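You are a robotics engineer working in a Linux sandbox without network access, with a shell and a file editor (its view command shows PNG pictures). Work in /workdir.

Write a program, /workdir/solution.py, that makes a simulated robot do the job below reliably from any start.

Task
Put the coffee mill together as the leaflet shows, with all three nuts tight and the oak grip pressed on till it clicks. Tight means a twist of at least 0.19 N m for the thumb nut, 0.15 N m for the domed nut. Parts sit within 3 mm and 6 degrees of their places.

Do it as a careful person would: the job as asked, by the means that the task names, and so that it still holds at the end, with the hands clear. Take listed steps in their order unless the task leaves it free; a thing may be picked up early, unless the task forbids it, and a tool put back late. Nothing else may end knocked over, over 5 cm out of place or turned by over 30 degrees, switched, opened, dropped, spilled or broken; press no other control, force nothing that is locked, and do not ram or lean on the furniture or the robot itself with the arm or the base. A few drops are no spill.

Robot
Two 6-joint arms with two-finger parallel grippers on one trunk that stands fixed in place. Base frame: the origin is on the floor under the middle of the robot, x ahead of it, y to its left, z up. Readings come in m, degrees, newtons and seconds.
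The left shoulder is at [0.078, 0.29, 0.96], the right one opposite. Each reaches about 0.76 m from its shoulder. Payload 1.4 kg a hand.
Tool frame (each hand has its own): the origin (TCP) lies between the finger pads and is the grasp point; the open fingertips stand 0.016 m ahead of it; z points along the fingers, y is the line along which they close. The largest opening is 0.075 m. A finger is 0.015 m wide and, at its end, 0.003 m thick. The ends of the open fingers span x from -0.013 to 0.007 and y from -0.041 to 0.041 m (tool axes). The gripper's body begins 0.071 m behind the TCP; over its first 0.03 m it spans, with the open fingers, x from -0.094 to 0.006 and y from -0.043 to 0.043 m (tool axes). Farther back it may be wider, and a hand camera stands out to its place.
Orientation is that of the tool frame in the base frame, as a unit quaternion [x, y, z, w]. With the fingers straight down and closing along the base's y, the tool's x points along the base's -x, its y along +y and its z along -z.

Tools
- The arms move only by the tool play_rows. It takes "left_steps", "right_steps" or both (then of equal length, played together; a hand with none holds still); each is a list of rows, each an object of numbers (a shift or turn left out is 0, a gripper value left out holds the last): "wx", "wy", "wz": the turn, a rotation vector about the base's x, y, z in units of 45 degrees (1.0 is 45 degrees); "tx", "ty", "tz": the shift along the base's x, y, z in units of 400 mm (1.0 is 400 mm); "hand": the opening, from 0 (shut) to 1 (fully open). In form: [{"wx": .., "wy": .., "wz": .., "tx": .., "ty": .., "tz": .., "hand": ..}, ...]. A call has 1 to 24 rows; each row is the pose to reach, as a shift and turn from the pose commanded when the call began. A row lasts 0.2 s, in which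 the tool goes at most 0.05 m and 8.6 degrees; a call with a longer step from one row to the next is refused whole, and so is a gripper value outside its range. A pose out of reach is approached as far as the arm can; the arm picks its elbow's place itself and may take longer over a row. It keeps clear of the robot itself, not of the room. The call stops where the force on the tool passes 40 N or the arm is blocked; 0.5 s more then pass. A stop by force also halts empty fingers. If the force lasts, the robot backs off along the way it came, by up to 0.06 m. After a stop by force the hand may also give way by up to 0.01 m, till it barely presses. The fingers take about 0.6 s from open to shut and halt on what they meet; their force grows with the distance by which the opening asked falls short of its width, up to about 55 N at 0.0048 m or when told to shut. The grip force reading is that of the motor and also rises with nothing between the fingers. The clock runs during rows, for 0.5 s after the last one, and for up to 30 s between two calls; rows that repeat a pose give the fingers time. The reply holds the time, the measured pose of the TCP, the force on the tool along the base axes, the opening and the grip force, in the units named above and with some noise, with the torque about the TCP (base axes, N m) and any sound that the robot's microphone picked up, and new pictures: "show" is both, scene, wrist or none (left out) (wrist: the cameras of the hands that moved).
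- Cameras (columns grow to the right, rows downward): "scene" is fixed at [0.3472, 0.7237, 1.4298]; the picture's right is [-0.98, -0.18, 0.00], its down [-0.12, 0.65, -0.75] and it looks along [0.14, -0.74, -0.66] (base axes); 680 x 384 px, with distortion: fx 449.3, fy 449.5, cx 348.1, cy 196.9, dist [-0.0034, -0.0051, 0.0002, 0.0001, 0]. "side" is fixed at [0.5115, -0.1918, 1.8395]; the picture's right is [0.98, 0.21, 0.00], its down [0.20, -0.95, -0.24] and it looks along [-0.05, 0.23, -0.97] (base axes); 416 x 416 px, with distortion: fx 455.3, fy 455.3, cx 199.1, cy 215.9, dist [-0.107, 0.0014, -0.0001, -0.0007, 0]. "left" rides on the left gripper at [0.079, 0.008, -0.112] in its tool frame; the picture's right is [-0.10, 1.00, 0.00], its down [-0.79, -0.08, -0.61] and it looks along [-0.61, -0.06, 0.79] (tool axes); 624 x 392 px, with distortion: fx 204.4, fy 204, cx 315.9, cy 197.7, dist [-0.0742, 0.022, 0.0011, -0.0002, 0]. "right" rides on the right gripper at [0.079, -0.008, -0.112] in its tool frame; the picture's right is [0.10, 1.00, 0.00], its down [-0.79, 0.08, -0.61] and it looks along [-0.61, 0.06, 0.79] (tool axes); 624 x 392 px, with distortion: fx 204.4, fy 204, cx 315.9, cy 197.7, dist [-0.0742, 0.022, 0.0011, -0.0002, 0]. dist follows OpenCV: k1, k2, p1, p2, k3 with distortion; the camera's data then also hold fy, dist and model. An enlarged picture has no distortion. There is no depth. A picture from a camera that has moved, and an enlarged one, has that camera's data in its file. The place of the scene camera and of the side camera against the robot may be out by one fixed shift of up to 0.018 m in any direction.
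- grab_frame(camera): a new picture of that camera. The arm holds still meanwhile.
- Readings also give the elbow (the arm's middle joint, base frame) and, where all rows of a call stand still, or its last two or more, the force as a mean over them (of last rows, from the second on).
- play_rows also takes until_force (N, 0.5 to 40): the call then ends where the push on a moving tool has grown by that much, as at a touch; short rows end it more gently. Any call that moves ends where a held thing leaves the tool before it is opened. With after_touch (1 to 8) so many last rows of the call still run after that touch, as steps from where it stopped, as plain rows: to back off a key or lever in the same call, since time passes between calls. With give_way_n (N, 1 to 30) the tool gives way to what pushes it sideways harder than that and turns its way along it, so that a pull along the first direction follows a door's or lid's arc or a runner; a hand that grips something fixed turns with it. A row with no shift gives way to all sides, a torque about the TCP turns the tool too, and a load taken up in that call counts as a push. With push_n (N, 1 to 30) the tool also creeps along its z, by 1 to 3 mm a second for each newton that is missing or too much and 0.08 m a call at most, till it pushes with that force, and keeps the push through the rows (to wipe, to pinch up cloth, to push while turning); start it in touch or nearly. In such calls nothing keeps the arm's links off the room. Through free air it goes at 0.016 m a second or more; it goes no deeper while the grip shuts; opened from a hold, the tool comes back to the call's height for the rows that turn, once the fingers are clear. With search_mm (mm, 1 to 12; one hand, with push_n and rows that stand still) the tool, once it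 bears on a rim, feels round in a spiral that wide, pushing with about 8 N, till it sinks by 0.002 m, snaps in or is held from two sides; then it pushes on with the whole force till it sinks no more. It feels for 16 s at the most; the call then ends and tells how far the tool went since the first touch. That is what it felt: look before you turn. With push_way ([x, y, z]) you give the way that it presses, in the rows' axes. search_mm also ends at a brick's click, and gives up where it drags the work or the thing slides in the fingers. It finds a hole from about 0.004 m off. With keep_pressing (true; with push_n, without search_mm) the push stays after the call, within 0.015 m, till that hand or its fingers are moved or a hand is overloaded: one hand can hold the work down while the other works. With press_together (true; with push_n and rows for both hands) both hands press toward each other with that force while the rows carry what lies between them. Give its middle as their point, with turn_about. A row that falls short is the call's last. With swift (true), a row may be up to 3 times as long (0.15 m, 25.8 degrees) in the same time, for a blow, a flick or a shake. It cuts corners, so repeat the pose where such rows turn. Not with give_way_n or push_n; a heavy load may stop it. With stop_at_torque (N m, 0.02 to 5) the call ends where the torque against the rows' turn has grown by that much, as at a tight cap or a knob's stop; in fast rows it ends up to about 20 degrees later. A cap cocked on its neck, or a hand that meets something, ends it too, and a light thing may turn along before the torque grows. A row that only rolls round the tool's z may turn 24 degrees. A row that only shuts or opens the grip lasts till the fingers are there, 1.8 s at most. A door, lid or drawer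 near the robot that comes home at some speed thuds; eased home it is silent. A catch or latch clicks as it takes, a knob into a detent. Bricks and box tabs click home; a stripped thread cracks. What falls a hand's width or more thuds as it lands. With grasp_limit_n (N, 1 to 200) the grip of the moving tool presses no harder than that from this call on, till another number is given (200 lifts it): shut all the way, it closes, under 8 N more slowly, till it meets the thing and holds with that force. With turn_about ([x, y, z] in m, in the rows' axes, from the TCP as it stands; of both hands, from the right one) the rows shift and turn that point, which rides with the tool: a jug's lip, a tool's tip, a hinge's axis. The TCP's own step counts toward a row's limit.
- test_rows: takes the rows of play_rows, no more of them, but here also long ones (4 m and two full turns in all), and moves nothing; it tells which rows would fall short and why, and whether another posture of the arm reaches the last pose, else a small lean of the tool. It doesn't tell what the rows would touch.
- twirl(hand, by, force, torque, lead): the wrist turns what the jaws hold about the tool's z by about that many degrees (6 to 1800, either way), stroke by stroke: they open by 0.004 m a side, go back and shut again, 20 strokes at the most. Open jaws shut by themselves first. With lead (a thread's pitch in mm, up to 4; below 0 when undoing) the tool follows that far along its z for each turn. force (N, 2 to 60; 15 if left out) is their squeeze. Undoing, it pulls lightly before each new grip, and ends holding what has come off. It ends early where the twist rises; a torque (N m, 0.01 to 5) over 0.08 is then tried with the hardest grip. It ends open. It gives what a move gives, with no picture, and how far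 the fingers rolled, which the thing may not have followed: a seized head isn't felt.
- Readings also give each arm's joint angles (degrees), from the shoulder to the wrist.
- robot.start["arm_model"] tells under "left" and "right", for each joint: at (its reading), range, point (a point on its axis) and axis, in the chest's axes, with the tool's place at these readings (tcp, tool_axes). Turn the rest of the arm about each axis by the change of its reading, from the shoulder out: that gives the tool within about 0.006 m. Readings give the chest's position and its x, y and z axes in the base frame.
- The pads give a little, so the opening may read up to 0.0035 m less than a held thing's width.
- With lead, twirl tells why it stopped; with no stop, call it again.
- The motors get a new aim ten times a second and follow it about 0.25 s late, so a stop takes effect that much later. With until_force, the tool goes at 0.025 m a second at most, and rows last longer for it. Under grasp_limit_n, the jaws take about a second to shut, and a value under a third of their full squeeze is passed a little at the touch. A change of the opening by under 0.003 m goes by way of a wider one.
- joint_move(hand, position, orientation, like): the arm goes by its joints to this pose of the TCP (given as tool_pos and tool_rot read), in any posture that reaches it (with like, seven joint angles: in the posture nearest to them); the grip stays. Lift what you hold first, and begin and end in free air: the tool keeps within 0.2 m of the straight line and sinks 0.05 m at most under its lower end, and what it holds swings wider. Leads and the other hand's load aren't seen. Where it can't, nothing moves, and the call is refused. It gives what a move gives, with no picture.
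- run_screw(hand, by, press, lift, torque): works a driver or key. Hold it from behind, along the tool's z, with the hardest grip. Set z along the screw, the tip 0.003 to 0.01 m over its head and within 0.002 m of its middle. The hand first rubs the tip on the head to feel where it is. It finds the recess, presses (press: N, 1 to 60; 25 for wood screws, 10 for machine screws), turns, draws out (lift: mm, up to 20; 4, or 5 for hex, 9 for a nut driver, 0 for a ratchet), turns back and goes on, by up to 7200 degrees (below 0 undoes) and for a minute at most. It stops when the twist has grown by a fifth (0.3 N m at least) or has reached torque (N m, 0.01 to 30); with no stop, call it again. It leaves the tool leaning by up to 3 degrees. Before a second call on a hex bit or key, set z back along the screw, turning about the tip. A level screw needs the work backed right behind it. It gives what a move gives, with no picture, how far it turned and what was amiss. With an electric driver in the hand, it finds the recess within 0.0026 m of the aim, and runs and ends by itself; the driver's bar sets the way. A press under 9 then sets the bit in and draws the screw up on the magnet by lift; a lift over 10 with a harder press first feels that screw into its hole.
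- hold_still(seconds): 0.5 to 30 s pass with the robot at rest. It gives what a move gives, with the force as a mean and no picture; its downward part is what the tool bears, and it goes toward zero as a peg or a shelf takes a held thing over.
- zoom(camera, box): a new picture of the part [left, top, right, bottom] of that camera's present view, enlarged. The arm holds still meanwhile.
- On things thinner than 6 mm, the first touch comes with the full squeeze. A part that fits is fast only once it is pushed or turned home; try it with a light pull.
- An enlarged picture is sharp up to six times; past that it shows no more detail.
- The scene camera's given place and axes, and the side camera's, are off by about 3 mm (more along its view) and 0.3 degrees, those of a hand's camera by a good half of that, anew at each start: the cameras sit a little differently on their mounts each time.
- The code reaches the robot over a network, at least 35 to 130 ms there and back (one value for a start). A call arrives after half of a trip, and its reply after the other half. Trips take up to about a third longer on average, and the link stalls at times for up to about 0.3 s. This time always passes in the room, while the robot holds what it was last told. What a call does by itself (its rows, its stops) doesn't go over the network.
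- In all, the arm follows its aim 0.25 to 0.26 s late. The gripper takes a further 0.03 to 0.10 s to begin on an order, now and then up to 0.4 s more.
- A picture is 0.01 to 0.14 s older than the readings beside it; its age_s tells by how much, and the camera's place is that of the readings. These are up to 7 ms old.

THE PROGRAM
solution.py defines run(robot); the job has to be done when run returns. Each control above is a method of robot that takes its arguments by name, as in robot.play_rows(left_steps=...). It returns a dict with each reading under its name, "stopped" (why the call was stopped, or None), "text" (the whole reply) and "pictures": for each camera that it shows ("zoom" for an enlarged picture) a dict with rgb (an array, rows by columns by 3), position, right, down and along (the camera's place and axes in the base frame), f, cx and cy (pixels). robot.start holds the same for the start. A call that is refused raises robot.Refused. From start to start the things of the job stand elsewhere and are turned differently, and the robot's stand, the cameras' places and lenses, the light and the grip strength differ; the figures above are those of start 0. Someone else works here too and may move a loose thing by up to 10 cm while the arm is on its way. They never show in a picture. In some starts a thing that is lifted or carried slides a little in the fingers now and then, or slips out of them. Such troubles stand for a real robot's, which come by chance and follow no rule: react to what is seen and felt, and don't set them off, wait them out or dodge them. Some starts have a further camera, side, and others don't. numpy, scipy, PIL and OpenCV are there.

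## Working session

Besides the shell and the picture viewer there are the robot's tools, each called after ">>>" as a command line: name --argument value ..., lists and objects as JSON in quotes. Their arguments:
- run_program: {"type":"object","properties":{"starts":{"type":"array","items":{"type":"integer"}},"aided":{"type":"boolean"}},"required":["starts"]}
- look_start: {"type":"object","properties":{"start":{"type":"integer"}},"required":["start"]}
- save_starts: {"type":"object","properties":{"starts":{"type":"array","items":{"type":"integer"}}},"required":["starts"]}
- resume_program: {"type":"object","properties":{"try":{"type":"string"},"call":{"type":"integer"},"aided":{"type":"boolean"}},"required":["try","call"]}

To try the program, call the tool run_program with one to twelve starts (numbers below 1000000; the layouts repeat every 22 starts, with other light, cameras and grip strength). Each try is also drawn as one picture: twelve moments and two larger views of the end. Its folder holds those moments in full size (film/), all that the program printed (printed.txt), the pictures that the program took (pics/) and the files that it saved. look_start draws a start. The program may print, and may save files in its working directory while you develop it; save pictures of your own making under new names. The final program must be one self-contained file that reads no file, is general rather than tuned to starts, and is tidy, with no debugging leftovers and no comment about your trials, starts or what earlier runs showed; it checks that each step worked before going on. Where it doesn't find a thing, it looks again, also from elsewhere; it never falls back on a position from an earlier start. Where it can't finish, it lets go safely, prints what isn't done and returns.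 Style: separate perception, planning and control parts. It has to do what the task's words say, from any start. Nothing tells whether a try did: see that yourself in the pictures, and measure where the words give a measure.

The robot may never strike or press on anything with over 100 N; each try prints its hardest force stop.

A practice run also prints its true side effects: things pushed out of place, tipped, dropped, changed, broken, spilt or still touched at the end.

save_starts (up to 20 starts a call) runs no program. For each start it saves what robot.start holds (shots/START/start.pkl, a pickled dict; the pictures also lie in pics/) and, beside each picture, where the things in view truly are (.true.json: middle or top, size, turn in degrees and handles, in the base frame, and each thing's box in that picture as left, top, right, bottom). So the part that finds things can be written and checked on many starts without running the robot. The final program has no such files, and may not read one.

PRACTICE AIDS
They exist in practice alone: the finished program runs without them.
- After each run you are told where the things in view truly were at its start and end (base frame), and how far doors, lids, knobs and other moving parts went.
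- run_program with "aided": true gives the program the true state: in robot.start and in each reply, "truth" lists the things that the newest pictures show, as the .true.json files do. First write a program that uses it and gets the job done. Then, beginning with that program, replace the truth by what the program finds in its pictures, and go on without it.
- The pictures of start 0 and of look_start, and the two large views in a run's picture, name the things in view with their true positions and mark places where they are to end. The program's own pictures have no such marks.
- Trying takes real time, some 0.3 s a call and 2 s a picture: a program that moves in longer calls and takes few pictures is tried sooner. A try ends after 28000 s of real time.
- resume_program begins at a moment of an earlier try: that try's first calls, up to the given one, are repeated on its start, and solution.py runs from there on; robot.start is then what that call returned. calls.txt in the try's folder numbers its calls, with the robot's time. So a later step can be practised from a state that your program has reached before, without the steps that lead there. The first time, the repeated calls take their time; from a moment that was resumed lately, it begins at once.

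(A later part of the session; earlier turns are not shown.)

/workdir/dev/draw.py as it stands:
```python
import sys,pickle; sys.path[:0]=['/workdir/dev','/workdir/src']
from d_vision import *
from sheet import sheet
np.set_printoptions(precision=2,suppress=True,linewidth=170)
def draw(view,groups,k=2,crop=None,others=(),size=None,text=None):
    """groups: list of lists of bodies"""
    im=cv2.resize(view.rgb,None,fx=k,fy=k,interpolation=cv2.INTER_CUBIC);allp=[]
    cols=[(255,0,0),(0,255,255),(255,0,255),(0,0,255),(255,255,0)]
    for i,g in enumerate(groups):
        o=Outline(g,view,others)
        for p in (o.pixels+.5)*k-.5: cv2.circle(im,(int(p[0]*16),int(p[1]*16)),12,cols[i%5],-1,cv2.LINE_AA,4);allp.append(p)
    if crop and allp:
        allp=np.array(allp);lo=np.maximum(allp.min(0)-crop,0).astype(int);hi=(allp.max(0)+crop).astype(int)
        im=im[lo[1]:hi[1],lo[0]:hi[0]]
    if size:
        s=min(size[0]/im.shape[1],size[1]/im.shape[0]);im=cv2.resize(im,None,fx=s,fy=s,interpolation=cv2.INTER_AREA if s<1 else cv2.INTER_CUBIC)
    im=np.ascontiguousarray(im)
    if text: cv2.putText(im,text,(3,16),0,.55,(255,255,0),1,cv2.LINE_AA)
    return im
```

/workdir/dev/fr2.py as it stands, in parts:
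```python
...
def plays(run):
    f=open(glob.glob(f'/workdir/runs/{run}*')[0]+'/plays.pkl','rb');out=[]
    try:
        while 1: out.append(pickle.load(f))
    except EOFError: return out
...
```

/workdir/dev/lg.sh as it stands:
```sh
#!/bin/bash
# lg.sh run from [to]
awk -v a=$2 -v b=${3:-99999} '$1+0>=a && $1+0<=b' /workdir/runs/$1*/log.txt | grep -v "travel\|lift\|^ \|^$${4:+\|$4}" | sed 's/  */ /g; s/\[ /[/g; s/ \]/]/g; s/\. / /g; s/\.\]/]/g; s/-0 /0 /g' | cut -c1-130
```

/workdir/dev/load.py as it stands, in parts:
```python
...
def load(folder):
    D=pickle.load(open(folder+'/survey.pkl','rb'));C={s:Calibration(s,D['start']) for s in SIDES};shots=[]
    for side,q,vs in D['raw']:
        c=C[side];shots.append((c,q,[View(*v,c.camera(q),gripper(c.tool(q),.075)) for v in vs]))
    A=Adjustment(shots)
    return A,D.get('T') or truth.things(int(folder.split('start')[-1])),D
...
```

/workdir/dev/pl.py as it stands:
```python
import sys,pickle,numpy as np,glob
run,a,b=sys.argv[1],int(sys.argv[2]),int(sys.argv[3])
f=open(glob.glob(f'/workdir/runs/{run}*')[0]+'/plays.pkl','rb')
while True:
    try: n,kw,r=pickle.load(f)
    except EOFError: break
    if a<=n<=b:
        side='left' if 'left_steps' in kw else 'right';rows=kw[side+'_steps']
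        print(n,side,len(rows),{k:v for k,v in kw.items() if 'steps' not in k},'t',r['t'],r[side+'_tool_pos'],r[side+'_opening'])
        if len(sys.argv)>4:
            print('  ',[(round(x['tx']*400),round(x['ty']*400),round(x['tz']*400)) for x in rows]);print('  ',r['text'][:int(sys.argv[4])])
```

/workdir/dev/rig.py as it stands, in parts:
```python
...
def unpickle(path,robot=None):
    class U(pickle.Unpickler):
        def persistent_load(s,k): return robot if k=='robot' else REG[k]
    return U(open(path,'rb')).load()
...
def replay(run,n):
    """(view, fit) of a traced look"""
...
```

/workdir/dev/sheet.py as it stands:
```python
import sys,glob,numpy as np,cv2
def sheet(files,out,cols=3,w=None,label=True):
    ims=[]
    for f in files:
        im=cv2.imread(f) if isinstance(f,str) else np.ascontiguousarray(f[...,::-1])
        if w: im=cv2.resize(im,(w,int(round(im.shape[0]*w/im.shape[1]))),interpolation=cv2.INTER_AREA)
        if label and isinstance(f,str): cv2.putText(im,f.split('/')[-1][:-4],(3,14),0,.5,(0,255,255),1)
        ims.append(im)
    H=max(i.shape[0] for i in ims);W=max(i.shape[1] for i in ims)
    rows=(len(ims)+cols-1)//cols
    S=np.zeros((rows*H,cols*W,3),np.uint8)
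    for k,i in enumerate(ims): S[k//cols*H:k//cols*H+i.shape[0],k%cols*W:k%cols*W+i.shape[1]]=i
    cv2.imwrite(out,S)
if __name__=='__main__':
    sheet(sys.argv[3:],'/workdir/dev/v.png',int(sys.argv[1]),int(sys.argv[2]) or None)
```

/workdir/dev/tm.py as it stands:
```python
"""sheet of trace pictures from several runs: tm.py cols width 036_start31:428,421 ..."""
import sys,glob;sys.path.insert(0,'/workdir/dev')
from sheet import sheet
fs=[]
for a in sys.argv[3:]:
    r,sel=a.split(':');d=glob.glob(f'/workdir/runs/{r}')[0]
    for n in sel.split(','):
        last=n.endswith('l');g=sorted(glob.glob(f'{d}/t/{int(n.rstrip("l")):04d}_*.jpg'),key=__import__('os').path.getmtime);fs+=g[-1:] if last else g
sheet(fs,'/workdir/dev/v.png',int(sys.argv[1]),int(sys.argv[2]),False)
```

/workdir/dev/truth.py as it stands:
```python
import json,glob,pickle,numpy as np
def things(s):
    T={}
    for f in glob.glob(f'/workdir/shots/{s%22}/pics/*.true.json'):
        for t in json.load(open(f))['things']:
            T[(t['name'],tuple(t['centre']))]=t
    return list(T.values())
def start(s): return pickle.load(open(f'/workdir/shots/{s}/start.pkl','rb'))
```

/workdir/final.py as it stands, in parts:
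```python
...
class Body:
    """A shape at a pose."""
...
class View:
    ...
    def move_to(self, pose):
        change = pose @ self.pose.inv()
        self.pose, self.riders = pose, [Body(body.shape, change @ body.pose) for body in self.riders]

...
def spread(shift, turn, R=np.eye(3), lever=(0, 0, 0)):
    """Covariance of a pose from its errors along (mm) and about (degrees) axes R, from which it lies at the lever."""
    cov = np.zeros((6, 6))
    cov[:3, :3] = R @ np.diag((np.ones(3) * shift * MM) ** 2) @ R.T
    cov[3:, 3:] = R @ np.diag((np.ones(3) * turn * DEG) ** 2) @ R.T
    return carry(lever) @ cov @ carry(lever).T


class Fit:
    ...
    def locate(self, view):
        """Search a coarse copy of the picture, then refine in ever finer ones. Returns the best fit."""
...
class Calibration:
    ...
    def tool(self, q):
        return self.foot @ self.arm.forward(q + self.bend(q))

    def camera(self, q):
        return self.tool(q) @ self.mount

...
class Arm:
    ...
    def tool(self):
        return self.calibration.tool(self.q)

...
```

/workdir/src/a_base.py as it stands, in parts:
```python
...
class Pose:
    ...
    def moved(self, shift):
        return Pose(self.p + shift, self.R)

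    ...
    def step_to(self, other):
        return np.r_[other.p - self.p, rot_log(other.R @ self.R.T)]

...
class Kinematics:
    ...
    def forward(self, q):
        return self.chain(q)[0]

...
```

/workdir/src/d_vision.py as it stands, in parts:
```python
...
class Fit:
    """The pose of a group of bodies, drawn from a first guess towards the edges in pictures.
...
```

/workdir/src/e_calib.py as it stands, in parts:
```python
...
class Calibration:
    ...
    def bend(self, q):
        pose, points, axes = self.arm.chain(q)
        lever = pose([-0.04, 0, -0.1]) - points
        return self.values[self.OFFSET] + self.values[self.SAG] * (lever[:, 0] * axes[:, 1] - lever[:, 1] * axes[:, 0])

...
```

View /workdir/dev/v.png

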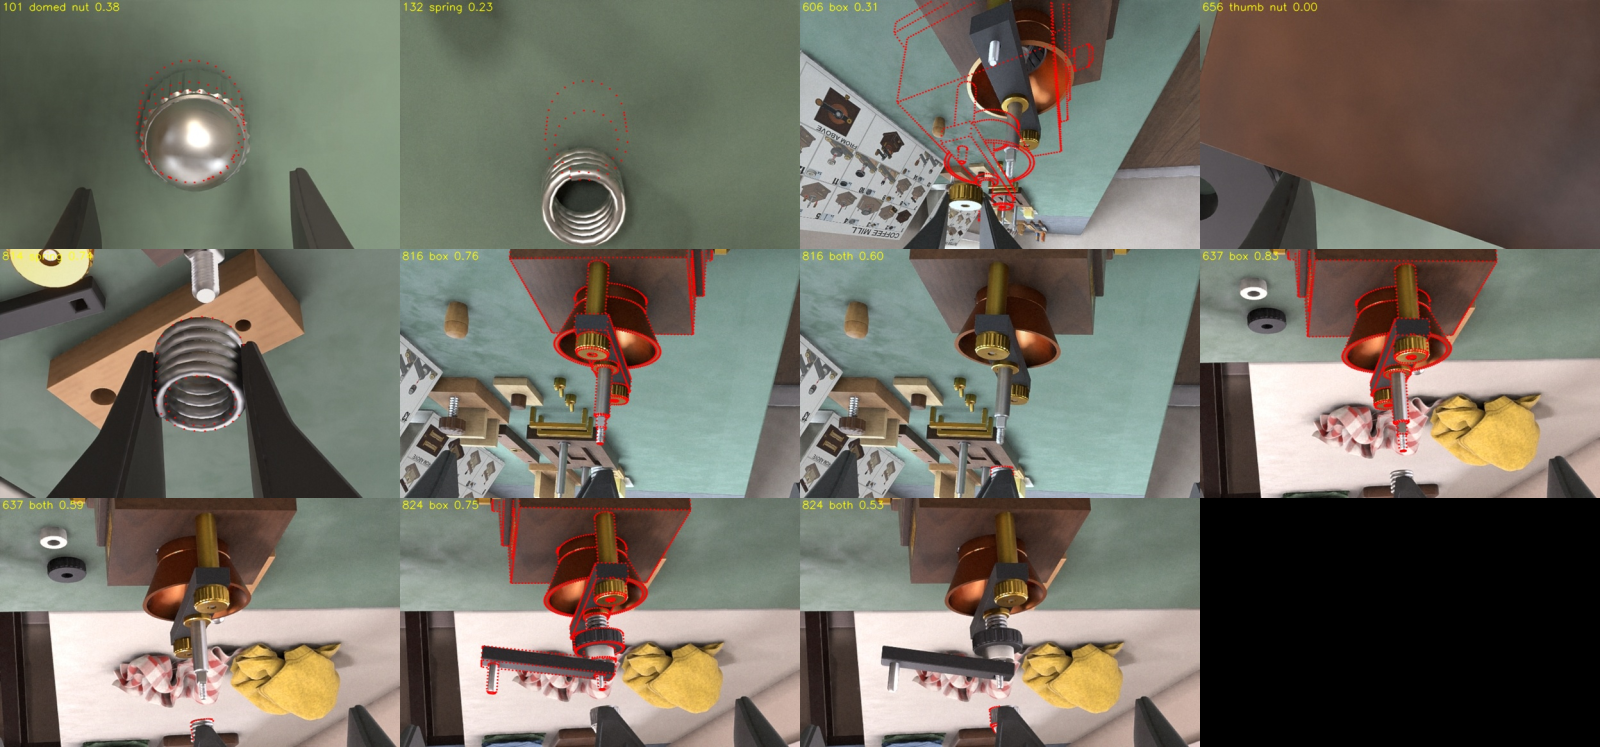

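```bash
cd /workdir; dev/lg.sh 036_start26 585 606 'colour\|wound' | tail -22; echo; dev/lg.sh 036_start26 803 816 'colour'; echo; dev/lg.sh 036_start29 696 730 'colour'; dev/lg.sh 036_start27 122 132 colour
```

```text
585 twist 0.25 lag -2.02 turned 18.00
586 twist 0.27 lag -2.11 turned 19.50
587 twist 0.27 lag -2.24 turned 21.00
588 twist 0.28 lag -2.47 turned 22.50
589 twist 0.37 lag -2.35 turned 24.00
590 twist 0.35 lag -2.75 turned 25.50
593 see box q0.87 n722 d [0.4 -0.1 -0.2 0 -0.1 -0.2]
593 see thumb nut q0.86 n73 d [0 0 0 0 0 -0]
593 TIGHT 141.65
594 CHECKPOINT 594 done 10 cpu 144 wall 1457
594 MOVE thumb nut 1.06 right [0.66 -0.04 0.74] lean 40.02
597 see thumb nut q0.88 n65 d [2.4 -1.5 0.3 -0.3 0 -0]
599 see thumb nut q0.86 n64 d [0.4 1.9 0.1 0.1 -0.2 0]
601 off [-0.15 0.29 0.86]
602 grip: t819 short [-0.9 0.5 -1.8 0 -0.2 0.2] F [2 0 2] open 23.0 
604 see thumb nut q0.86 n59 d [1.9 1.9 -0.8 0.1 -0.4 0]
606 see box q0.31 n893 d [4.8 -0.7 -0.1 0 0.2 -0.3]
606 TROUBLE the box is not where it was 
606 CHECKPOINT 606 done 10 cpu 145 wall 1477

803 CHECKPOINT 803 done 11 cpu 161 wall 1928
803 MOVE spring 1.68 left [0.33 -0.06 0.74] lean 9.98
805 see spring q0.68 n39 d [0.2 -1.2 -3.5 0 0.3 0.1]
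805 colour 0.52
807 see spring q0.64 n41 d [0.4 -0.1 -0.1 0.1 0.3 -0]
807 colour 0.47
808 off [-1.05 -0.15 -0.21]
809 grip: t1134 short [0.5 0.4 -0.3 0 0.1 0.1] F [-1 0 -0] open 18.4 
811 see spring q0.72 n36 d [0.1 0.8 0.4 5.3 2.6 -0]
813 see box q0.74 n1046 d [1.2 -0.6 -0.9 -0.7 0.1 -0.1]
814 see spring q0.74 n34 d [0.4 -0.1 0.2 -2.3 -4.2 -0]
816 see box q0.76 n745 d [1.3 -1.3 -0.1 0.1 -0.2 -0.2]
816 see both q0.60 n42 d [-2.8 1.8 3.7 -1.5 -0.1 -0.1]
816 SLID [2.06 -0.96 -4.96 0.36 -0.32 0.04]
816 TROUBLE the spring has slid in the fingers 
816 CHECKPOINT 816 done 11 cpu 163 wall 1950

696 SEARCH ['spring'] [0.36 -0.08 0.97] 4 [('spring', array([0.3 , -0.03, 0.75]), np.float64(0.76), 2)]
696 MOVE spring 1.68 right [0.3 -0.03 0.74] lean 9.85
698 see spring q0.60 n40 d [-0.6 1.8 -2.4 -0.7 0 -0]
698 colour 0.84
700 see spring q0.60 n41 d [-0.6 0.6 -0.1 -0.2 1.2 -0.2]
700 colour 1.07
702 off [1.01 0 -0.2]
703 grip: t1021 short [0.6 0.5 -0.4 0.3 -0.2 -0] F [-1 -1 1] open 17.7 
705 see spring q0.67 n34 d [-0.3 1.4 0.5 1.2 0.7 -0]
707 see box q0.79 n1036 d [0.2 -0.2 0 0 0 0.1]
708 see spring q0.67 n35 d [0.5 0 -1 0.2 2.3 -0.1]
710 see box q0.82 n742 d [1.2 0.4 1.8 0 -0.4 -0]
710 see both q0.58 n48 d [-2.1 -0.8 2.5 -0.8 -1.6 0]
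711 miss [0.23 0.07 -2.43 0 -0.09 -0]
713 see box q0.80 n993 d [-0.3 0.8 0.1 0.1 0 -0]
713 miss [0.34 0.22 2.25 0 -0.15 -0.01]
714 gate -7.5 at [-0.07 0.16]: t1037 short [-0.5 -0.3 -0.5 0 0.1 -0] F [0 0 1] open 17.7 
715 home -0.7: t1040 short [-0.1 -0.1 -2.3 -0.1 0.2 -0] F [0 0 1] open 17.7 
718 see box q0.79 n1040 d [0 0.7 0.5 0 -0.1 0.1]
719 see spring q0.83 n24 d [0.5 0.2 -1.4 -0.5 0.5 -0]
721 see box q0.78 n774 d [4.9 1.1 0.9 0 -0.3 0.2]
721 see both q0.81 n55 d [-0.9 -0.3 1.6 0.6 -0.7 -0]
721 SEATED spring [0.08 -0.45 0.22 0.22 0.11 -0]
721 CHECKPOINT 721 done 12 cpu 158 wall 1870
721 MOVE grind wheel 0.08 right [0.32 -0.4 0.74] lean 9.97
724 see grind wheel q0.64 n125 d [-1.2 -0.1 0.1 0 0.2 -0]
724 colour 0.72
726 see grind wheel q0.63 n125 d [0.2 0.9 0.2 0 0.1 -0]
726 colour 0.88
728 off [-0.99 -0.03 0.72]
729 grip: t1058 short [0.3 0.7 0.3 0 -0.1 0.3] F [0 2 1] open 40.9 
122 off [-1.11 0.32 -2.21]
123 grip: t158 short [0 -0.4 -0.3 -0.1 0.1 -0.1] F [1 -1 4] open 17.9 
125 see spring q0.63 n37 d [0.1 -0.8 2.1 -2.3 0.3 -0]
127 see spring q0.64 n36 d [2.7 -0.5 -3.4 -0.4 -4.7 -0.1]
129 down: t166 short [0.6 0.5 -0.1 -0.1 -0.2 0.1] F [2 -2 2] open 17.9 
132 see spring q0.23 n37 d [-0.4 -3.3 0.6 0.1 0 -0]
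132 colour 3.32
132 TROUBLE the spring is not where it was 
132 CHECKPOINT 132 done 1 cpu 106 wall 586
```

```bash
cd /workdir; awk '$1+0>=594 && $1+0<=700' runs/036_start26/log.txt | sed 's/  */ /g; s/\[ /[/g' | grep -E "travel|SEARCH|TROUBLE|see box|MOVE|SHIFT|lift" | cut -c1-170 | head -40; python dev/tm.py 2 780 036_start26:593,606
```

```text
594 MOVE thumb nut 1.06 right [0.66 -0.04 0.74] lean 40.02
595 travel: t809 short [0. 0. 0. 0. 0. 0.] F [1. -0. -1.] open 36.2 
596 travel: t814 short [0. 0. 0. 0. 0. 0.] F [0. 0. -0.] open 36.5 
603 lift: t821 short [0. 0. 0. 0. 0. 0.] F [0. 0. -1.] open 23.0 
605 travel: t824 short [0. 0. 0. 0. 0. 0.] F [1. 0. -1.] open 23.0 
606 see box q0.31 n893 d [4.8 -0.7 -0.1 0. 0.2 -0.3]
606 TROUBLE the box is not where it was 
607 travel: t827 short [0. 0. 0. 0. 0. 0.] F [0. 0. 0.] open 23.0 
614 travel: t837 short [0. 0. 0. 0. 0. 0.] F [-2. -1. -2.] open 75.1 
618 travel: t838 short [0. 0. 0. 0. 0. 0.] F [0. -1. -1.] open 75.1 
622 travel: t841 short [0. 0. 0. 0. 0. 0.] F [-1. -1. -1.] open 75.1 
626 travel: t843 short [0. 0. 0. 0. 0. 0.] F [1. 1. 1.] open 75.1 
629 SEARCH ['box'] [0.41 0.15 0.74] 4 [('box', array([0.41, 0.15, 0.82]), np.float64(0.46), 0)]
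630 travel: t850 short [0. 0. 0. 0. 0. 0.] F [1. 0. 1.] open 75.1 
631 travel: t855 short [0. 0. 0. 0. 0. 0.] F [-1. 1. -1.] open 75.1 
635 travel: t860 short [0. 0. 0. 0. 0. 0.] F [1. -1. 1.] open 75.1 
639 travel: t864 short [0. 0. 0. 0. 0. 0.] F [-2. 0. -0.] open 75.1 
643 travel: t869 short [0. 0. 0. 0. 0. 0.] F [-0. -0. -0.] open 75.1 
644 travel: t872 short [0. 0. 0. 0. 0. 0.] F [-1. -0. -0.] open 75.1 
648 travel: t874 short [0. 0. 0. 0. 0. 0.] F [1. 0. 0.] open 75.1 
651 SEARCH ['box'] [0.41 0.15 0.74] 9 [('box', array([0.41, 0.15, 0.82]), np.float64(0.48), 0)]
651 MOVE thumb nut 0.97 left [0.39 0.05 0.74] lean 0.00
652 travel: t883 short [0. 0. 0. 0. 0. 0.] F [1. 0. 1.] open 75.1 
653 travel: t888 short [0. 0. 0. 0. 0. 0.] F [0. -1. 1.] open 37.1 
656 TROUBLE the thumb nut is not where it was 
657 travel: t893 short [0. 0. 0. 0. 0. 0.] F [0. -2. 0.] open 75.1 
661 travel: t896 short [0. 0. 0. 0. 0. 0.] F [1. 2. 0.] open 75.1 
662 travel: t900 short [0. 0. 0. 0. 0. 0.] F [-1. -0. -0.] open 75.1 
666 travel: t903 short [0. 0. 0. 0. 0. 0.] F [0. 2. 0.] open 75.1 
670 travel: t905 short [0. 0. 0. 0. 0. 0.] F [1. 1. 1.] open 75.1 
673 SEARCH ['thumb nut'] [0.38 0.06 0.75] 4 [('thumb nut', array([0.39, 0.05, 0.75]), np.float64(0.62), 1)]
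673 MOVE thumb nut 1.15 left [0.39 0.05 0.74] lean 10.00
674 travel: t911 short [0. 0. 0. 0. 0. 0.] F [1. 0. 2.] open 75.1 
675 travel: t916 short [0. 0. 0. 0. 0. 0.] F [-0. -1. 0.] open 37.1 
683 lift: t925 short [0. 0. 0. 0. 0. 0.] F [0. 0. -0.] open 23.9 
685 travel: t929 short [0. 0. 0. 0. 0. 0.] F [-0. 0. -1.] open 23.9 
686 see box q0.75 n762 d [-1.8 -0. 1.3 0.2 0.1 -1.1]
688 travel: t934 short [0. 0. 0. 0. 0. 0.] F [-0. 0. 0.] open 75.1 
689 see box q0.71 n674 d [1.8 -3.5 -1.3 -0.4 -0.5 -0. ]
692 see box q0.74 n718 d [0.2 0.1 -0.3 -0.1 -0. 0. ]
```

View /workdir/dev/v.png

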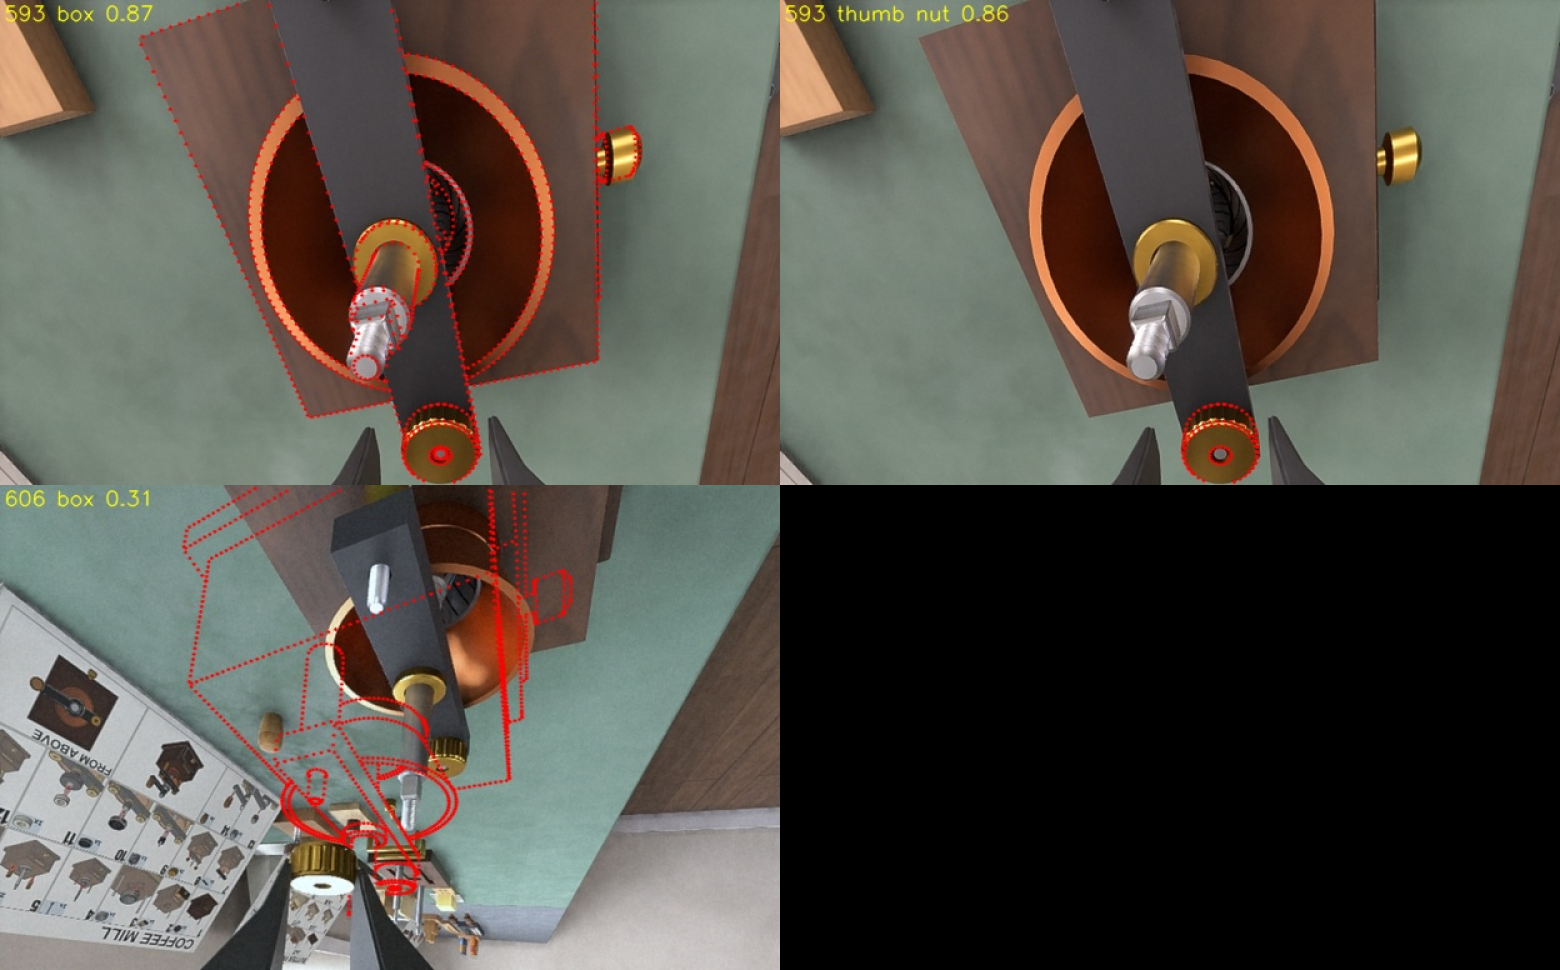

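```bash
cd /workdir; ls runs/036_start26/state* | tr '\n' ' ' | sed 's/runs.036_start26.//g'; cat > dev/t1.py <<'E'
from rig import *
for n in (594,606,656):
    j=unpickle(f'/workdir/runs/036_start26/state_{n}.pkl');print(n,j.scene.box.pose.p*1000,j.scene.box.pose.yaw/DEG,[(a.tool.p*1000,a.q/DEG) for a in j.arms])
E
dev/py t1.py; dev/py pl.py 036_start26 605 605 1500
```

```text
state_104.pkl state_143.pkl state_185.pkl state_213.pkl state_242.pkl state_270.pkl state_302.pkl state_326.pkl state_379.pkl state_459.pkl state_594.pkl state_606.pkl state_656.pkl state_700.pkl state_803.pkl state_816.pkl state_839.pkl state_84.pkl state_862.pkl state_887.pkl state_910.pkl 594 [411.09 149.73 741.3 ] -88.99410688941512 [(array([412.37, 202.44, 939.42]), array([ -9.83,  19.35,  91.29,  67.86,  -0.98, -92.7 ])), (array([ 265.27, -427.25, 1062.18]), array([-34.8 ,  -4.51,  88.11,  81.41,   0.22,   0.3 ]))]
606 [411.09 149.73 741.3 ] -88.99410688941512 [(array([ 267.55,  447.85, 1070.61]), array([35.1 , -5.12, 87.91, 81.71, -0.1 , -0.5 ])), (array([406.78,  87.19, 937.77]), array([47.9 , 25.75, 86.93, 22.21, -8.71, -6.98]))]
656 [412.31 152.29 740.  ] -88.92791873015194 [(array([384.57,  55.97, 783.56]), array([-40.02,  49.53,  79.27,  49.99,   0.01,  21.49])), (array([ 263.69, -425.42, 1065.01]), array([-34.82,  -5.3 ,  88.12,  81.59,   0.01,   0.38]))]
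605 right 13 {} t 824.5 [0.3956, 0.101, 0.9589] 0.023
   [(1, -4, 15), (1, -4, 45), (-1, -5, 61), (-5, -4, 105), (-11, -7, 138), (-40, 27, 142), (-71, 55, 145), (-104, 79, 147), (-140, 99, 148), (-178, 115, 148), (-217, 127, 146), (-256, 135, 143), (-256, 135, 143)]
   t: 824.5
left_tool_pos: [0.2674, 0.446, 1.0705]
left_tool_rot: [-0.304, 0.943, 0.042, 0.13]
left_force: [-0.1, 0.4, -0.7]
left_ft_torque: [0.02, 0.0, 0.05]
left_opening: 0.0362
left_grip_force: 0.0
left_joint angles: [-35.1, -5.2, 0.0, 87.9, 81.7, 90.1, 0.5]
left_elbow: [0.0571, 0.298, 1.2231]
right_tool_pos: [0.3956, 0.101, 0.9589]
right_tool_rot: [-0.45, 0.804, 0.2, 0.333]
right_force: [0.9, 0.4, -0.7]
right_ft_torque: [-0.04, 0.04, 0.02]
right_opening: 0.023
right_grip_force: 18.9
right_joint angles: [47.9, 25.7, 0.0, 86.9, 22.2, 81.3, -7.0]
right_elbow: [0.1499, -0.1999, 1.1978]
right joints allow a turn about the tool's z of: [120.0, -110.0]
chest position: [-0.0, -0.0, 0.96]
chest axes: [[1.0, 0.0, 0.0], [0.0, 1.0, 0.0], [0.0, 0.0, 1.0]]
```

```bash
cd /workdir; ls runs/036_start26/pics | wc -l; ls runs/036_start26/pics | sed -n '1,4p;300,304p'; sed -n '603,608p' runs/036_start26/calls.txt | cut -c1-200; cat runs/036_start26/pics/*606*.json 2>/dev/null | head -30; python - <<'E'
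import glob,json
a=[]
for f in glob.glob('/workdir/runs/036*/pics/*.json'):
    j=json.load(open(f))
    if 'age_s' in j: a.append((j['age_s'],f[14:]))
a.sort();print(len(a),a[:2],a[-12:])
E
```

```text
658
000_left.json
000_left.png
000_right.json
000_right.png
353_zoom.png
359_zoom.json
359_zoom.png
360_zoom.json
360_zoom.png
603 821.2 s play_rows
604 821.2 s zoom
605 824.5 s play_rows
606 824.6 s zoom
607 827.3 s play_rows
608 827.3 s zoom
3480 [(0.012, '036_start31/pics/641_zoom.json'), (0.013, '036_start31/pics/1112_zoom.json')] [(0.095, '036_start29/pics/877_zoom.json'), (0.095, '036_start29/pics/878_zoom.json'), (0.096, '036_start29/pics/334_zoom.json'), (0.096, '036_start29/pics/687_zoom.json'), (0.096, '036_start29/pics/816_zoom.json'), (0.096, '036_start32/pics/000_side.json'), (0.097, '036_start29/pics/312_zoom.json'), (0.097, '036_start29/pics/322_zoom.json'), (0.097, '036_start29/pics/392_zoom.json'), (0.098, '036_start29/pics/006_zoom.json'), (0.1, '036_start23/pics/000_scene.json'), (0.104, '036_start23/pics/000_side.json')]
```

```bash
cd /workdir; cat > dev/t1.py <<'E'
from rig import *
from draw import draw
(v,f),=replay('036_start26',606);print(v.f,v.centre,v.size,v.pose.p,v.pose.R[:,2])
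j=unpickle(f'/workdir/runs/036_start26/state_606.pkl');sc=j.scene
print(j.arms[1].calibration.camera(j.arms[1].q).p)
best=None
for dx,dy in product((-.06,-.03,0,.03),(-.06,-.03,0,.03)):
    B=[Body(b.shape,b.pose.moved([dx,dy,0])) for b in sc.mill]
    g=Fit(B,spread([12,12,8],[3,3,6]),[]).locate(v)
    if best is None or g.quality>best.quality: best=g
print(best.quality,sc.box.pose.step_to(best.pose)/np.repeat([MM,DEG],3))
cv2.imwrite('v.png',draw(v,[best.bodies],1)[...,::-1])
E
dev/py t1.py
```

```text
337.0 [256.6 349.6] [624 388] [ 0.35 -0.03  0.98] [ 0.43  0.88 -0.22]
[ 0.35 -0.03  0.98]
0.430101670424643 [46.06 17.44 -4.73 -3.14  1.8   0.12]
```

```bash
cd /workdir; sed -n '/^class Calibration/,/^def /p' src/e_calib.py | head -70; cat > dev/t1.py <<'E'
from rig import *
from draw import draw
(v,f),=replay('036_start26',606)
j=unpickle(f'/workdir/runs/036_start26/state_606.pkl');sc=j.scene;a=j.arms[1];c=a.calibration
print(c.bend(a.q)/DEG, a.model.forward(a.q).step_to(a.tool)/np.repeat([MM,DEG],3))
best=[]
for dp in range(-24,25,3):
    q=a.q+np.array([0,0,0,dp,0,0])*DEG;v.move_to(c.camera(q))
    g=Fit(sc.mill,spread(8,[2,2,3]),[]).locate(v);print(dp,round(g.quality,2),sc.box.pose.step_to(g.pose)/np.repeat([MM,DEG],3))
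E
dev/py t1.py
```

```text
class Calibration:
    """The true poses of a tool and its camera, from the joint readings.

    Its values: shift and turn of the arm's foot, joint offsets, their sag under the hand's
    weight, and shift and turn of the camera on its mount."""

    FOOT, OFFSET, SAG, MOUNT = slice(0, 6), slice(6, 12), slice(12, 18), slice(18, 24)
    ERRORS = np.r_[[20 * MM] * 3, [3 * DEG] * 3, [3 * DEG] * 6, np.array([1e-3, 3, 3, 6, 6, 1e-3]) * DEG,
                   [1.7 * MM] * 3, [0.17 * DEG] * 3]

    def __init__(self, side, start):
        self.arm = Kinematics(side, start)
        self.values = np.zeros(24)
        self.given_mount = self.arm.forward(self.arm.joints(start)).inv() @ camera_pose(start["pictures"][side])

    @property
    def mount(self):
        return self.given_mount.nudged(self.values[self.MOUNT])

    @property
    def foot(self):
        return Pose(self.arm.base).nudged(self.values[self.FOOT]) @ Pose(-self.arm.base)

    def bend(self, q):
        pose, points, axes = self.arm.chain(q)
        lever = pose([-0.04, 0, -0.1]) - points
        return self.values[self.OFFSET] + self.values[self.SAG] * (lever[:, 0] * axes[:, 1] - lever[:, 1] * axes[:, 0])

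    def tool(self, q):
        return self.foot @ self.arm.forward(q + self.bend(q))

    def camera(self, q):
        return self.tool(q) @ self.mount

    def joints(self, pose):
        """The readings at which the tool truly has this pose, or None."""
        true = self.arm.inverse(self.foot.inv() @ pose)
        return None if true is None else true - self.bend(true - self.values[self.OFFSET])

    def sensitivity(self, q):
        """How the camera's pose changes with each value."""
        before, columns = self.camera(q), []
        for i in range(len(self.values)):
            self.values[i] += 1e-5
            after = self.camera(q)
            self.values[i] -= 1e-5
            turn = after.R @ before.R.T
            columns.append([*(after.p - before.p), turn[2, 1], turn[0, 2], turn[1, 0]])
        return np.array(columns).T / 1e-5


def free_mask(view):
[-0.25 -0.06 -0.29  6.53  0.24 -3.27] [ 11.27 -13.79 -21.2   -6.15   2.05   1.75]
-24 0.28 [ 1.28 -0.55 -2.25 -0.16  2.63 -0.04]
-21 0.29 [ 3.19 -5.9  -2.73 -0.63 -2.25 -0.05]
-18 0.35 [19.12 -2.33 16.15 -1.76  0.71  0.97]
-15 0.46 [24.91 10.02  2.74 -0.34 -2.11 -1.9 ]
-12 0.53 [ 16.71   7.59 -12.1    1.09  -2.04  -1.2 ]
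-9 0.84 [  7.02   8.16 -28.2    1.28  -0.87   0.02]
-6 0.84 [ -8.51  -8.82 -36.73  -0.9    1.14   0.01]
-3 0.34 [ 5.38 -9.7  -9.51  1.7  -0.68 -1.73]
0 0.34 [ -7.92  -5.82 -17.16   0.31   2.68  -1.52]
3 0.4 [13.73 -4.58 -4.16  2.05  0.22  0.53]
6 0.41 [ 0.36  6.7   5.99  0.17 -0.18 -0.56]
9 0.43 [-11.02  -1.84  -3.16   0.13  -1.63   0.17]
12 0.44 [ 8.95  8.98  8.63 -1.87 -0.04  1.  ]
15 0.46 [ 2.06  3.27  0.04 -1.3  -0.22 -6.82]
18 0.49 [21.91 -1.7   6.74 -0.68  0.63 -1.69]
21 0.5 [18.05 -5.72  6.5   0.51 -0.47  3.6 ]
24 0.56 [ 2.45 13.16 10.51 -1.33  1.05  0.75]
```

```bash
cd /workdir; cat > dev/t1.py <<'E'
import sys,glob,re,collections,numpy as np
D=collections.defaultdict(list)
for f in glob.glob('/workdir/runs/03[0-6]*/log.txt')+glob.glob('/workdir/runs/02*/log.txt'):
    last='';held=False
    for l in open(f):
        if ' grip: ' in l: held=True
        if ' home ' in l: held=False
        m=re.match(r'(\d+)\s+see (.*) q([\d.]+) n(\d+) d \[(.*)\]',l)
        if m:
            if m[2]=='both': D[last+(' held' if held else ' seated')].append(float(m[5].split()[2]))
            elif m[2]!='box': last=m[2]
for k,v in sorted(D.items()): print(k,v[-14:])
E
python dev/t1.py
```

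```text
bridge held [-0.1, -0.1, -0.6, -0.2, 1.2]
bridge seated [-0.1, -0.6, -0.2]
collar held [-2.9, -0.4]
collar seated [-3.2, -0.0]
crank held [-0.9, -2.9, 0.5]
crank seated [-1.9, -0.1]
domed nut held [-3.3, 0.6, 0.5, 0.4, 0.9]
domed nut seated [-1.8, 0.5]
grind wheel held [-2.3, 0.2]
grind wheel seated [-2.7, 0.4]
hopper held [-0.5, -0.3, 0.0, -2.9]
hopper seated [-0.3, -0.1, -3.9]
oak grip held [-1.4, -1.4, -1.0, -1.1, -1.4, -1.0, -1.3, 0.6]
ring burr held [-0.0, -0.1, -0.1, -0.1, -0.0, -0.3, -0.0, -5.1]
ring burr seated [-0.0, -0.1, -0.1, -5.4]
spacer held [-1.8, 0.1, -0.4, -0.1, -0.3, 0.0, 0.0, -0.0]
spacer seated [-1.4, -0.1, -0.5, 0.4, -0.3, -3.5, -4.9]
spindle held [1.6, 1.8, -0.5, 0.1, 0.4]
spindle seated [-1.2, 0.3, -1.8, -0.1]
spring held [-1.5, 3.8, 3.7, 4.2, 4.5, 3.9, 6.2, 4.2, 4.1, 3.0, 3.3, 3.4, 2.5]
spring seated [0.9, 1.6]
thumb nut held [-0.6, -0.4, -0.0, -0.0, -0.3, -0.4, -0.4, 0.5, -0.5, -0.3, 2.7, 4.5]
thumb nut seated [-0.5, 1.3, 0.2, -0.2, 2.7, 4.1]
```

```bash
cd /workdir; awk '$1+0>=812' runs/036_start29/log.txt | sed 's/  */ /g; s/\[ /[/g; s/ \]/]/g' | grep -vE "travel|colour|see box q0.[78]" | cut -c1-190 | awk 'NR<34 || NR>78' | cut -c1-330 | head -90
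```

```text
813 see domed nut q0.66 n77 d [0.2 0.5 0.6 -0.1 -0.1 -0.]
814 off [0.68 0.15 -0.41]
815 grip: t1173 short [0.8 0.1 2.5 -0. 0. 0.] F [-2. 1. -0.] open 24.1 
816 lift: t1175 short [0. 0. 0. 0. 0. 0.] F [1. -0. -1.] open 24.1 
817 see domed nut q0.71 n67 d [0.2 0.6 3.7 -0.2 -0.7 0.]
820 see domed nut q0.70 n67 d [0. 0. -0. 0. -0. -0.]
822 see both q0.54 n86 d [-1.4 -0.3 0.6 0.6 0.8 -0.]
823 see domed nut q0.70 n67 d [0.1 0. -0. 0. -0.1 -0.]
824 see both q0.53 n86 d [-1.2 -0.2 0.5 0.5 -0.4 -0.]
824 SLID [2.26 -0.55 -4.53 -1.12 0.41 -0.3]
824 TROUBLE the domed nut has slid in the fingers 
824 CHECKPOINT 824 done 15 cpu 170 wall 2062
827 see domed nut q0.66 n67 d [1. 0.8 -0.6 -0.7 -0.4 -0.]
829 down: t1198 short [-0.6 -2.1 -1.3 -0.4 0.1 -0.5] F [-1. -1. -1.] open 24.1 
832 see domed nut q0.62 n74 d [0.1 -3. 1.2 0.1 -0.2 0.]
832 MOVE domed nut 0.21 right [0.32 -0.04 0.74] lean 9.90
834 see domed nut q0.65 n74 d [-0.1 1.6 -0.4 0.5 -0.7 -0.2]
836 see domed nut q0.68 n75 d [0.2 -0.5 0.4 0.3 -0.7 -0.]
839 off [-1.68 0.8 -0.43]
840 grip: t1210 short [0.9 0.7 0.8 0.1 -0.1 -0.] F [1. 0. 1.] open 24.1 
841 lift: t1212 short [0. 0. 0. 0. 0. 0.] F [-0. -0. -1.] open 24.1 
842 see domed nut q0.69 n66 d [0.8 0.8 1.5 0.5 0.4 -0.]
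845 see domed nut q0.74 n66 d [-0.1 -0. 0.1 0.1 0.1 -0.]
847 see both q0.51 n83 d [-0.8 -0.1 0.4 0.6 -0.5 -0.]
848 see domed nut q0.75 n66 d [-0.1 -0. 0.1 0.2 0.2 -0.]
849 see both q0.62 n83 d [-0.7 -0.5 0.9 -0.9 0.4 0.]
852 miss [-0.59 -0.43 -2.08 0.04 0.07 0.03]
853 miss [-0.81 0.43 -1.95 0.05 0.07 0.15]
854 miss [-0.08 -0.77 -1.74 -0.39 -0.16 0.07]
855 miss [-0.08 0.28 -1.61 0.01 -0.14 0.1]
856 gate -4.7 at [0.04 -1.72]: t1230 short [1.8 -0.2 -3.3 0. -0.1 -0.1] F [1. 0. 2.] open 24.1 
857 home 0.6: t1231 short [1.3 0.4 -3.6 0. -0.1 -0.] F [1. -1. 4.] open 24.1 
861 see domed nut q0.74 n74 d [-1.3 1.1 -0.1 1.2 -2.4 -0.]
990 wound 197.9 twist 0.05: t1433 short [-0.4 1.6 0. 0.8 -0.1 -0.2] F [-2. -1. 1.] open 23.8 
993 see domed nut q0.78 n74 d [-0. -0. -0.1 -0. 0. 0.]
996 wound 197.8 twist 0.04: t1442 short [0.6 2.5 2.1 1.3 -0.5 -0.3] F [-2. -1. -1.] open 23.5 
999 see domed nut q0.81 n74 d [0. 0. -0.2 -0. 0.1 0.]
1002 wound 197.6 twist 0.01: t1451 short [-0.2 1.9 0.4 0.7 -0.2 -0.3] F [-2. -2. -0.] open 23.5 
1005 see domed nut q0.78 n74 d [0. 0. -0.2 -0. 0. 0.]
1008 wound 197.4 twist 0.05: t1460 short [0. 1.9 -0.4 1. 0.1 -0.2] F [-1. -0. 1.] open 23.8 
1011 see domed nut q0.78 n74 d [-0.1 -0. -0.1 -0. 0. 0.]
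1014 wound 197.3 twist 0.05: t1470 short [0.2 1.5 1. 0.8 -0.3 -0.3] F [-2. -1. -0.] open 23.8 
1017 see domed nut q0.75 n74 d [0.1 0.1 -0.6 -0. 0. 0.]
1020 wound 196.6 twist 0.07: t1479 short [0.7 2.7 0.6 0.8 0.2 -0.2] F [-2. 1. -0.] open 24.1 
1023 see domed nut q0.78 n74 d [-0.1 -0. -0.1 -0. -0. -0.]
1026 wound 196.5 twist 0.03: t1488 short [-0.2 2.5 1.7 0.8 -0.5 -0.3] F [0. -0. -0.] open 24.1 
1029 see domed nut q0.78 n74 d [0.1 0.1 -0.5 -0. 0. 0.]
1032 wound 196.1 twist 0.03: t1497 short [-0.4 2.6 0.2 0.6 -0.1 -0.3] F [-2. 0. 0.] open 24.4 
1035 see domed nut q0.78 n74 d [0. 0. -0.2 -0. 0. -0.]
1038 wound 195.8 twist 0.01: t1506 short [-0.8 1.5 0.4 0.7 -0.4 -0.6] F [-0. -0. -0.] open 24.4 
1041 see domed nut q0.75 n74 d [0. -0. -0.2 -0. 0. 0.]
1044 wound 195.6 twist 0.06: t1515 short [-0. 2.7 -0.1 1.1 -0.7 0.] F [-1. -0. 0.] open 24.4 
1047 see domed nut q0.76 n71 d [-0. -0. -0.1 -0. 0. 0.]
1050 wound 195.6 twist 0.04: t1524 short [-0.4 1.9 -0.3 0.9 -0.6 -0.2] F [-1. -1. -0.] open 24.4 
1053 see domed nut q0.76 n69 d [-0. -0. -0.3 -0. 0. 0.]
1056 wound 195.3 twist 0.03: t1533 short [-0.1 2.5 0.1 0.9 -0. -0.3] F [-2. -1. -0.] open 24.1 
1059 see domed nut q0.78 n68 d [-0.1 -0. -0.1 -0. 0. -0.]
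1062 wound 195.2 twist 0.0: t1543 short [-0.6 1.6 0.7 0.9 -0.1 -0.2] F [-1. 0. 0.] open 23.5 
1065 see domed nut q0.78 n68 d [-0.1 -0.1 0. 0. 0. 0.]
1068 STOP: t1553 short [-0.3 1.5 -0.1 0.9 -0.5 -8.7] F [1. 1. 3.] open 23.5 stopped in row 7 (right hand): the torque grew by the amount asked; the commanded pose is now the measured one 
1068 wound 195.2 twist 0.02: t1553 short [0. 0. 0. 0. 0. 0.] F [1. 1. 3.] open 23.5 stopped in row 7 (right hand): the torque grew by the amount asked; the commanded pose is now the measured
1071 see domed nut q0.79 n66 d [0.1 -0. -0.2 -0. 0.1 0.]
1074 twist 0.07 lag -0.53 turned 3.00
1075 twist 0.08 lag -1.32 turned 6.00
1076 twist 0.09 lag -0.92 turned 9.00
1077 twist 0.07 lag -1.01 turned 12.00
1078 twist 0.10 lag -1.15 turned 15.00
1079 twist 0.09 lag -1.16 turned 18.00
1080 twist 0.15 lag -1.31 turned 21.00
1081 twist 0.10 lag -1.50 turned 24.00
1082 twist 0.13 lag -1.24 turned 27.00
1083 twist 0.14 lag -1.62 turned 30.00
1084 twist 0.16 lag -1.51 turned 33.00
1085 twist 0.10 lag -1.41 turned 36.00
1086 twist 0.16 lag -1.51 turned 39.00
1087 twist 0.17 lag -1.73 turned 42.00
1088 twist 0.16 lag -1.92 turned 45.00
1089 twist 0.17 lag -1.69 turned 48.00
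1090 twist 0.19 lag -2.14 turned 51.00
1091 twist 0.21 lag -2.15 turned 52.50
1092 twist 0.22 lag -2.14 turned 54.00
1093 twist 0.18 lag -2.16 turned 55.50
1094 twist 0.17 lag -2.12 turned 58.50
1095 twist 0.25 lag -2.43 turned 61.50
1096 twist 0.32 lag -2.74 turned 63.00
1097 twist 0.22 lag -2.15 turned 64.50
1098 twist 0.22 lag -2.44 turned 66.00
1099 twist 0.24 lag -2.14 turned 67.50
1100 twist 0.23 lag -2.43 turned 69.00
1101 twist 0.25 lag -2.19 turned 70.50
```

```bash
cd /workdir; awk '$1+0>=1101' runs/036_start29/log.txt | sed 's/  */ /g; s/\[ /[/g; s/ \]/]/g' | grep -vE "travel|colour|see box q0.[78]" | cut -c1-260 | tail -34; grep -E "BRACE|HOVER|SEATED domed|SEATED crank" runs/036_start29/log.txt; grep -h "TIGHT" runs/03[3-6]*/log.txt | tr '\n' ' '; awk '$1+0>=560 && $1+0<=593' runs/036_start26/log.txt | grep -E "twist" | cut -c1-60 | tr '\n' ';' | sed 's/  */ /g; s/turned//g; s/twist//g'
```

```text
1101 twist 0.25 lag -2.19 turned 70.50
1104 see domed nut q0.81 n67 d [-0.1 -0.1 0.1 0. 0. 0.]
1107 STOP: t1606 short [-0.4 0.4 -0.3 0.3 -0.3 -49.9] F [-0. 1. 2.] open 23.8 stopped in row 3 (right hand): the torque grew by the amount asked; the commanded pose is now the measured one 
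1107 wound 195.2 twist 0.0: t1606 short [0. 0. 0. 0. 0. 0.] F [-0. 1. 2.] open 23.8 stopped in row 3 (right hand): the torque grew by the amount asked; the commanded pose is now the measured one 
1110 see domed nut q0.80 n65 d [0.1 0. -0.3 -0. 0. 0.]
1113 twist 0.09 lag -1.33 turned 3.00
1114 twist 0.17 lag -1.86 turned 6.00
1115 twist 0.24 lag -2.05 turned 9.00
1116 twist 0.24 lag -1.93 turned 10.50
1117 twist 0.22 lag -2.21 turned 12.00
1118 twist 0.19 lag -1.96 turned 13.50
1119 twist 0.21 lag -1.82 turned 15.00
1120 twist 0.26 lag -1.93 turned 16.50
1121 twist 0.22 lag -2.05 turned 18.00
1122 twist 0.20 lag -2.13 turned 19.50
1123 twist 0.23 lag -2.12 turned 21.00
1124 twist 0.27 lag -2.19 turned 22.50
1125 twist 0.23 lag -2.29 turned 24.00
1126 twist 0.39 lag -2.52 turned 25.50
1127 twist 0.45 lag -3.38 turned 27.00
1130 see domed nut q0.77 n67 d [-0.1 -0.1 0.2 -0. 0. 0.]
1130 TIGHT 195.11
1133 see crank q0.82 n50 d [-1. 0.8 -1.1 -0.4 -0.3 -3.9]
1133 CHECKPOINT 1133 done 16 cpu 192 wall 2951
1133 HOVER right [118.96 -81.04]
1137 see crank q0.85 n45 d [-1.3 0.8 -0.9 -0.1 -0.4 -0.7]
1137 crank at -176.75
1146 see crank q0.79 n36 d [-0.2 0.4 -1.1 0.1 -0.3 1.2]
1146 crank at -2.82
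1148 STOP: t1674 short [2.5 0. 2. -0.2 -0.1 144.3] F [-2. -0. -2.] open 35.7 
1150 WALL
366 HOVER right [125.87 -34.13]
497 HOVER right [ 40.44 -89.56]
808   SEATED crank [-0.01 -0.33 -0.8   7.46 -0.34 -0.02]
862   SEATED domed nut [-1.18 -2.21  5.36  2.37  2.52  0.02]
862 HOVER right [118.96  48.96]
866 BRACE 0.14 [ 0.42 -0.09  0.93] [-0.05 -0.97 -0.24] [-0.86  0.17 -0.49] [118.96  48.96]
1133 HOVER right [118.96 -81.04]
593   TIGHT 141.65 802   TIGHT 142.47 472   TIGHT 140.70 623   TIGHT 141.66 1130   TIGHT 195.11 561 wound 142.5  0.05: t760 short [ 1.5 -0.1 1.1 -0.;567 wound 142.2  0.0: t770 short [ 1.1 -0.5 0.4 -0.1;573 wound 141.8  -0.05: t778 short [0. 0. 0. 0. 0. 0.;579  0.13 lag -0.94  3.00;580  0.12 lag -0.88  6.00;581  0.17 lag -1.20  9.00;582  0.15 lag -1.34  12.00;583  0.22 lag -1.23  15.00;584  0.21 lag -1.56  16.50;585  0.25 lag -2.02  18.00;586  0.27 lag -2.11  19.50;587  0.27 lag -2.24  21.00;588  0.28 lag -2.47  22.50;589  0.37 lag -2.35  24.00;590  0.35 lag -2.75  25.50;
```

```bash
cd /workdir; cat > dev/t1.py <<'E'
import pickle,glob
for d in sorted(glob.glob('/workdir/runs/036*')):
  f=open(d+'/plays.pkl','rb')
  while True:
    try: n,kw,r=pickle.load(f)
    except EOFError: break
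    x=[l for l in r['text'].split('\n') if not any(l.startswith(k) for k in('t:','left_','right_','chest','left joints','right joints','stopped in row'))]
    if x and not all(l.startswith('heard') for l in x): print(d[-2:],n,len(kw.get('left_steps') or kw.get('right_steps')),kw.get('swift'),[l[:260] for l in x])
E
python dev/t1.py | head -20; grep -h -o "heard: [^']*" runs/036*/log.txt | sort | uniq -c
```

```text
29 1148 11 True ['right hand out of reach, approached as far as the arm can: row 3 (row 3: joint 4 at its end (1 is at the shoulder); short by 0.002 m and 4.0 degrees)']
      1 heard: thud
```

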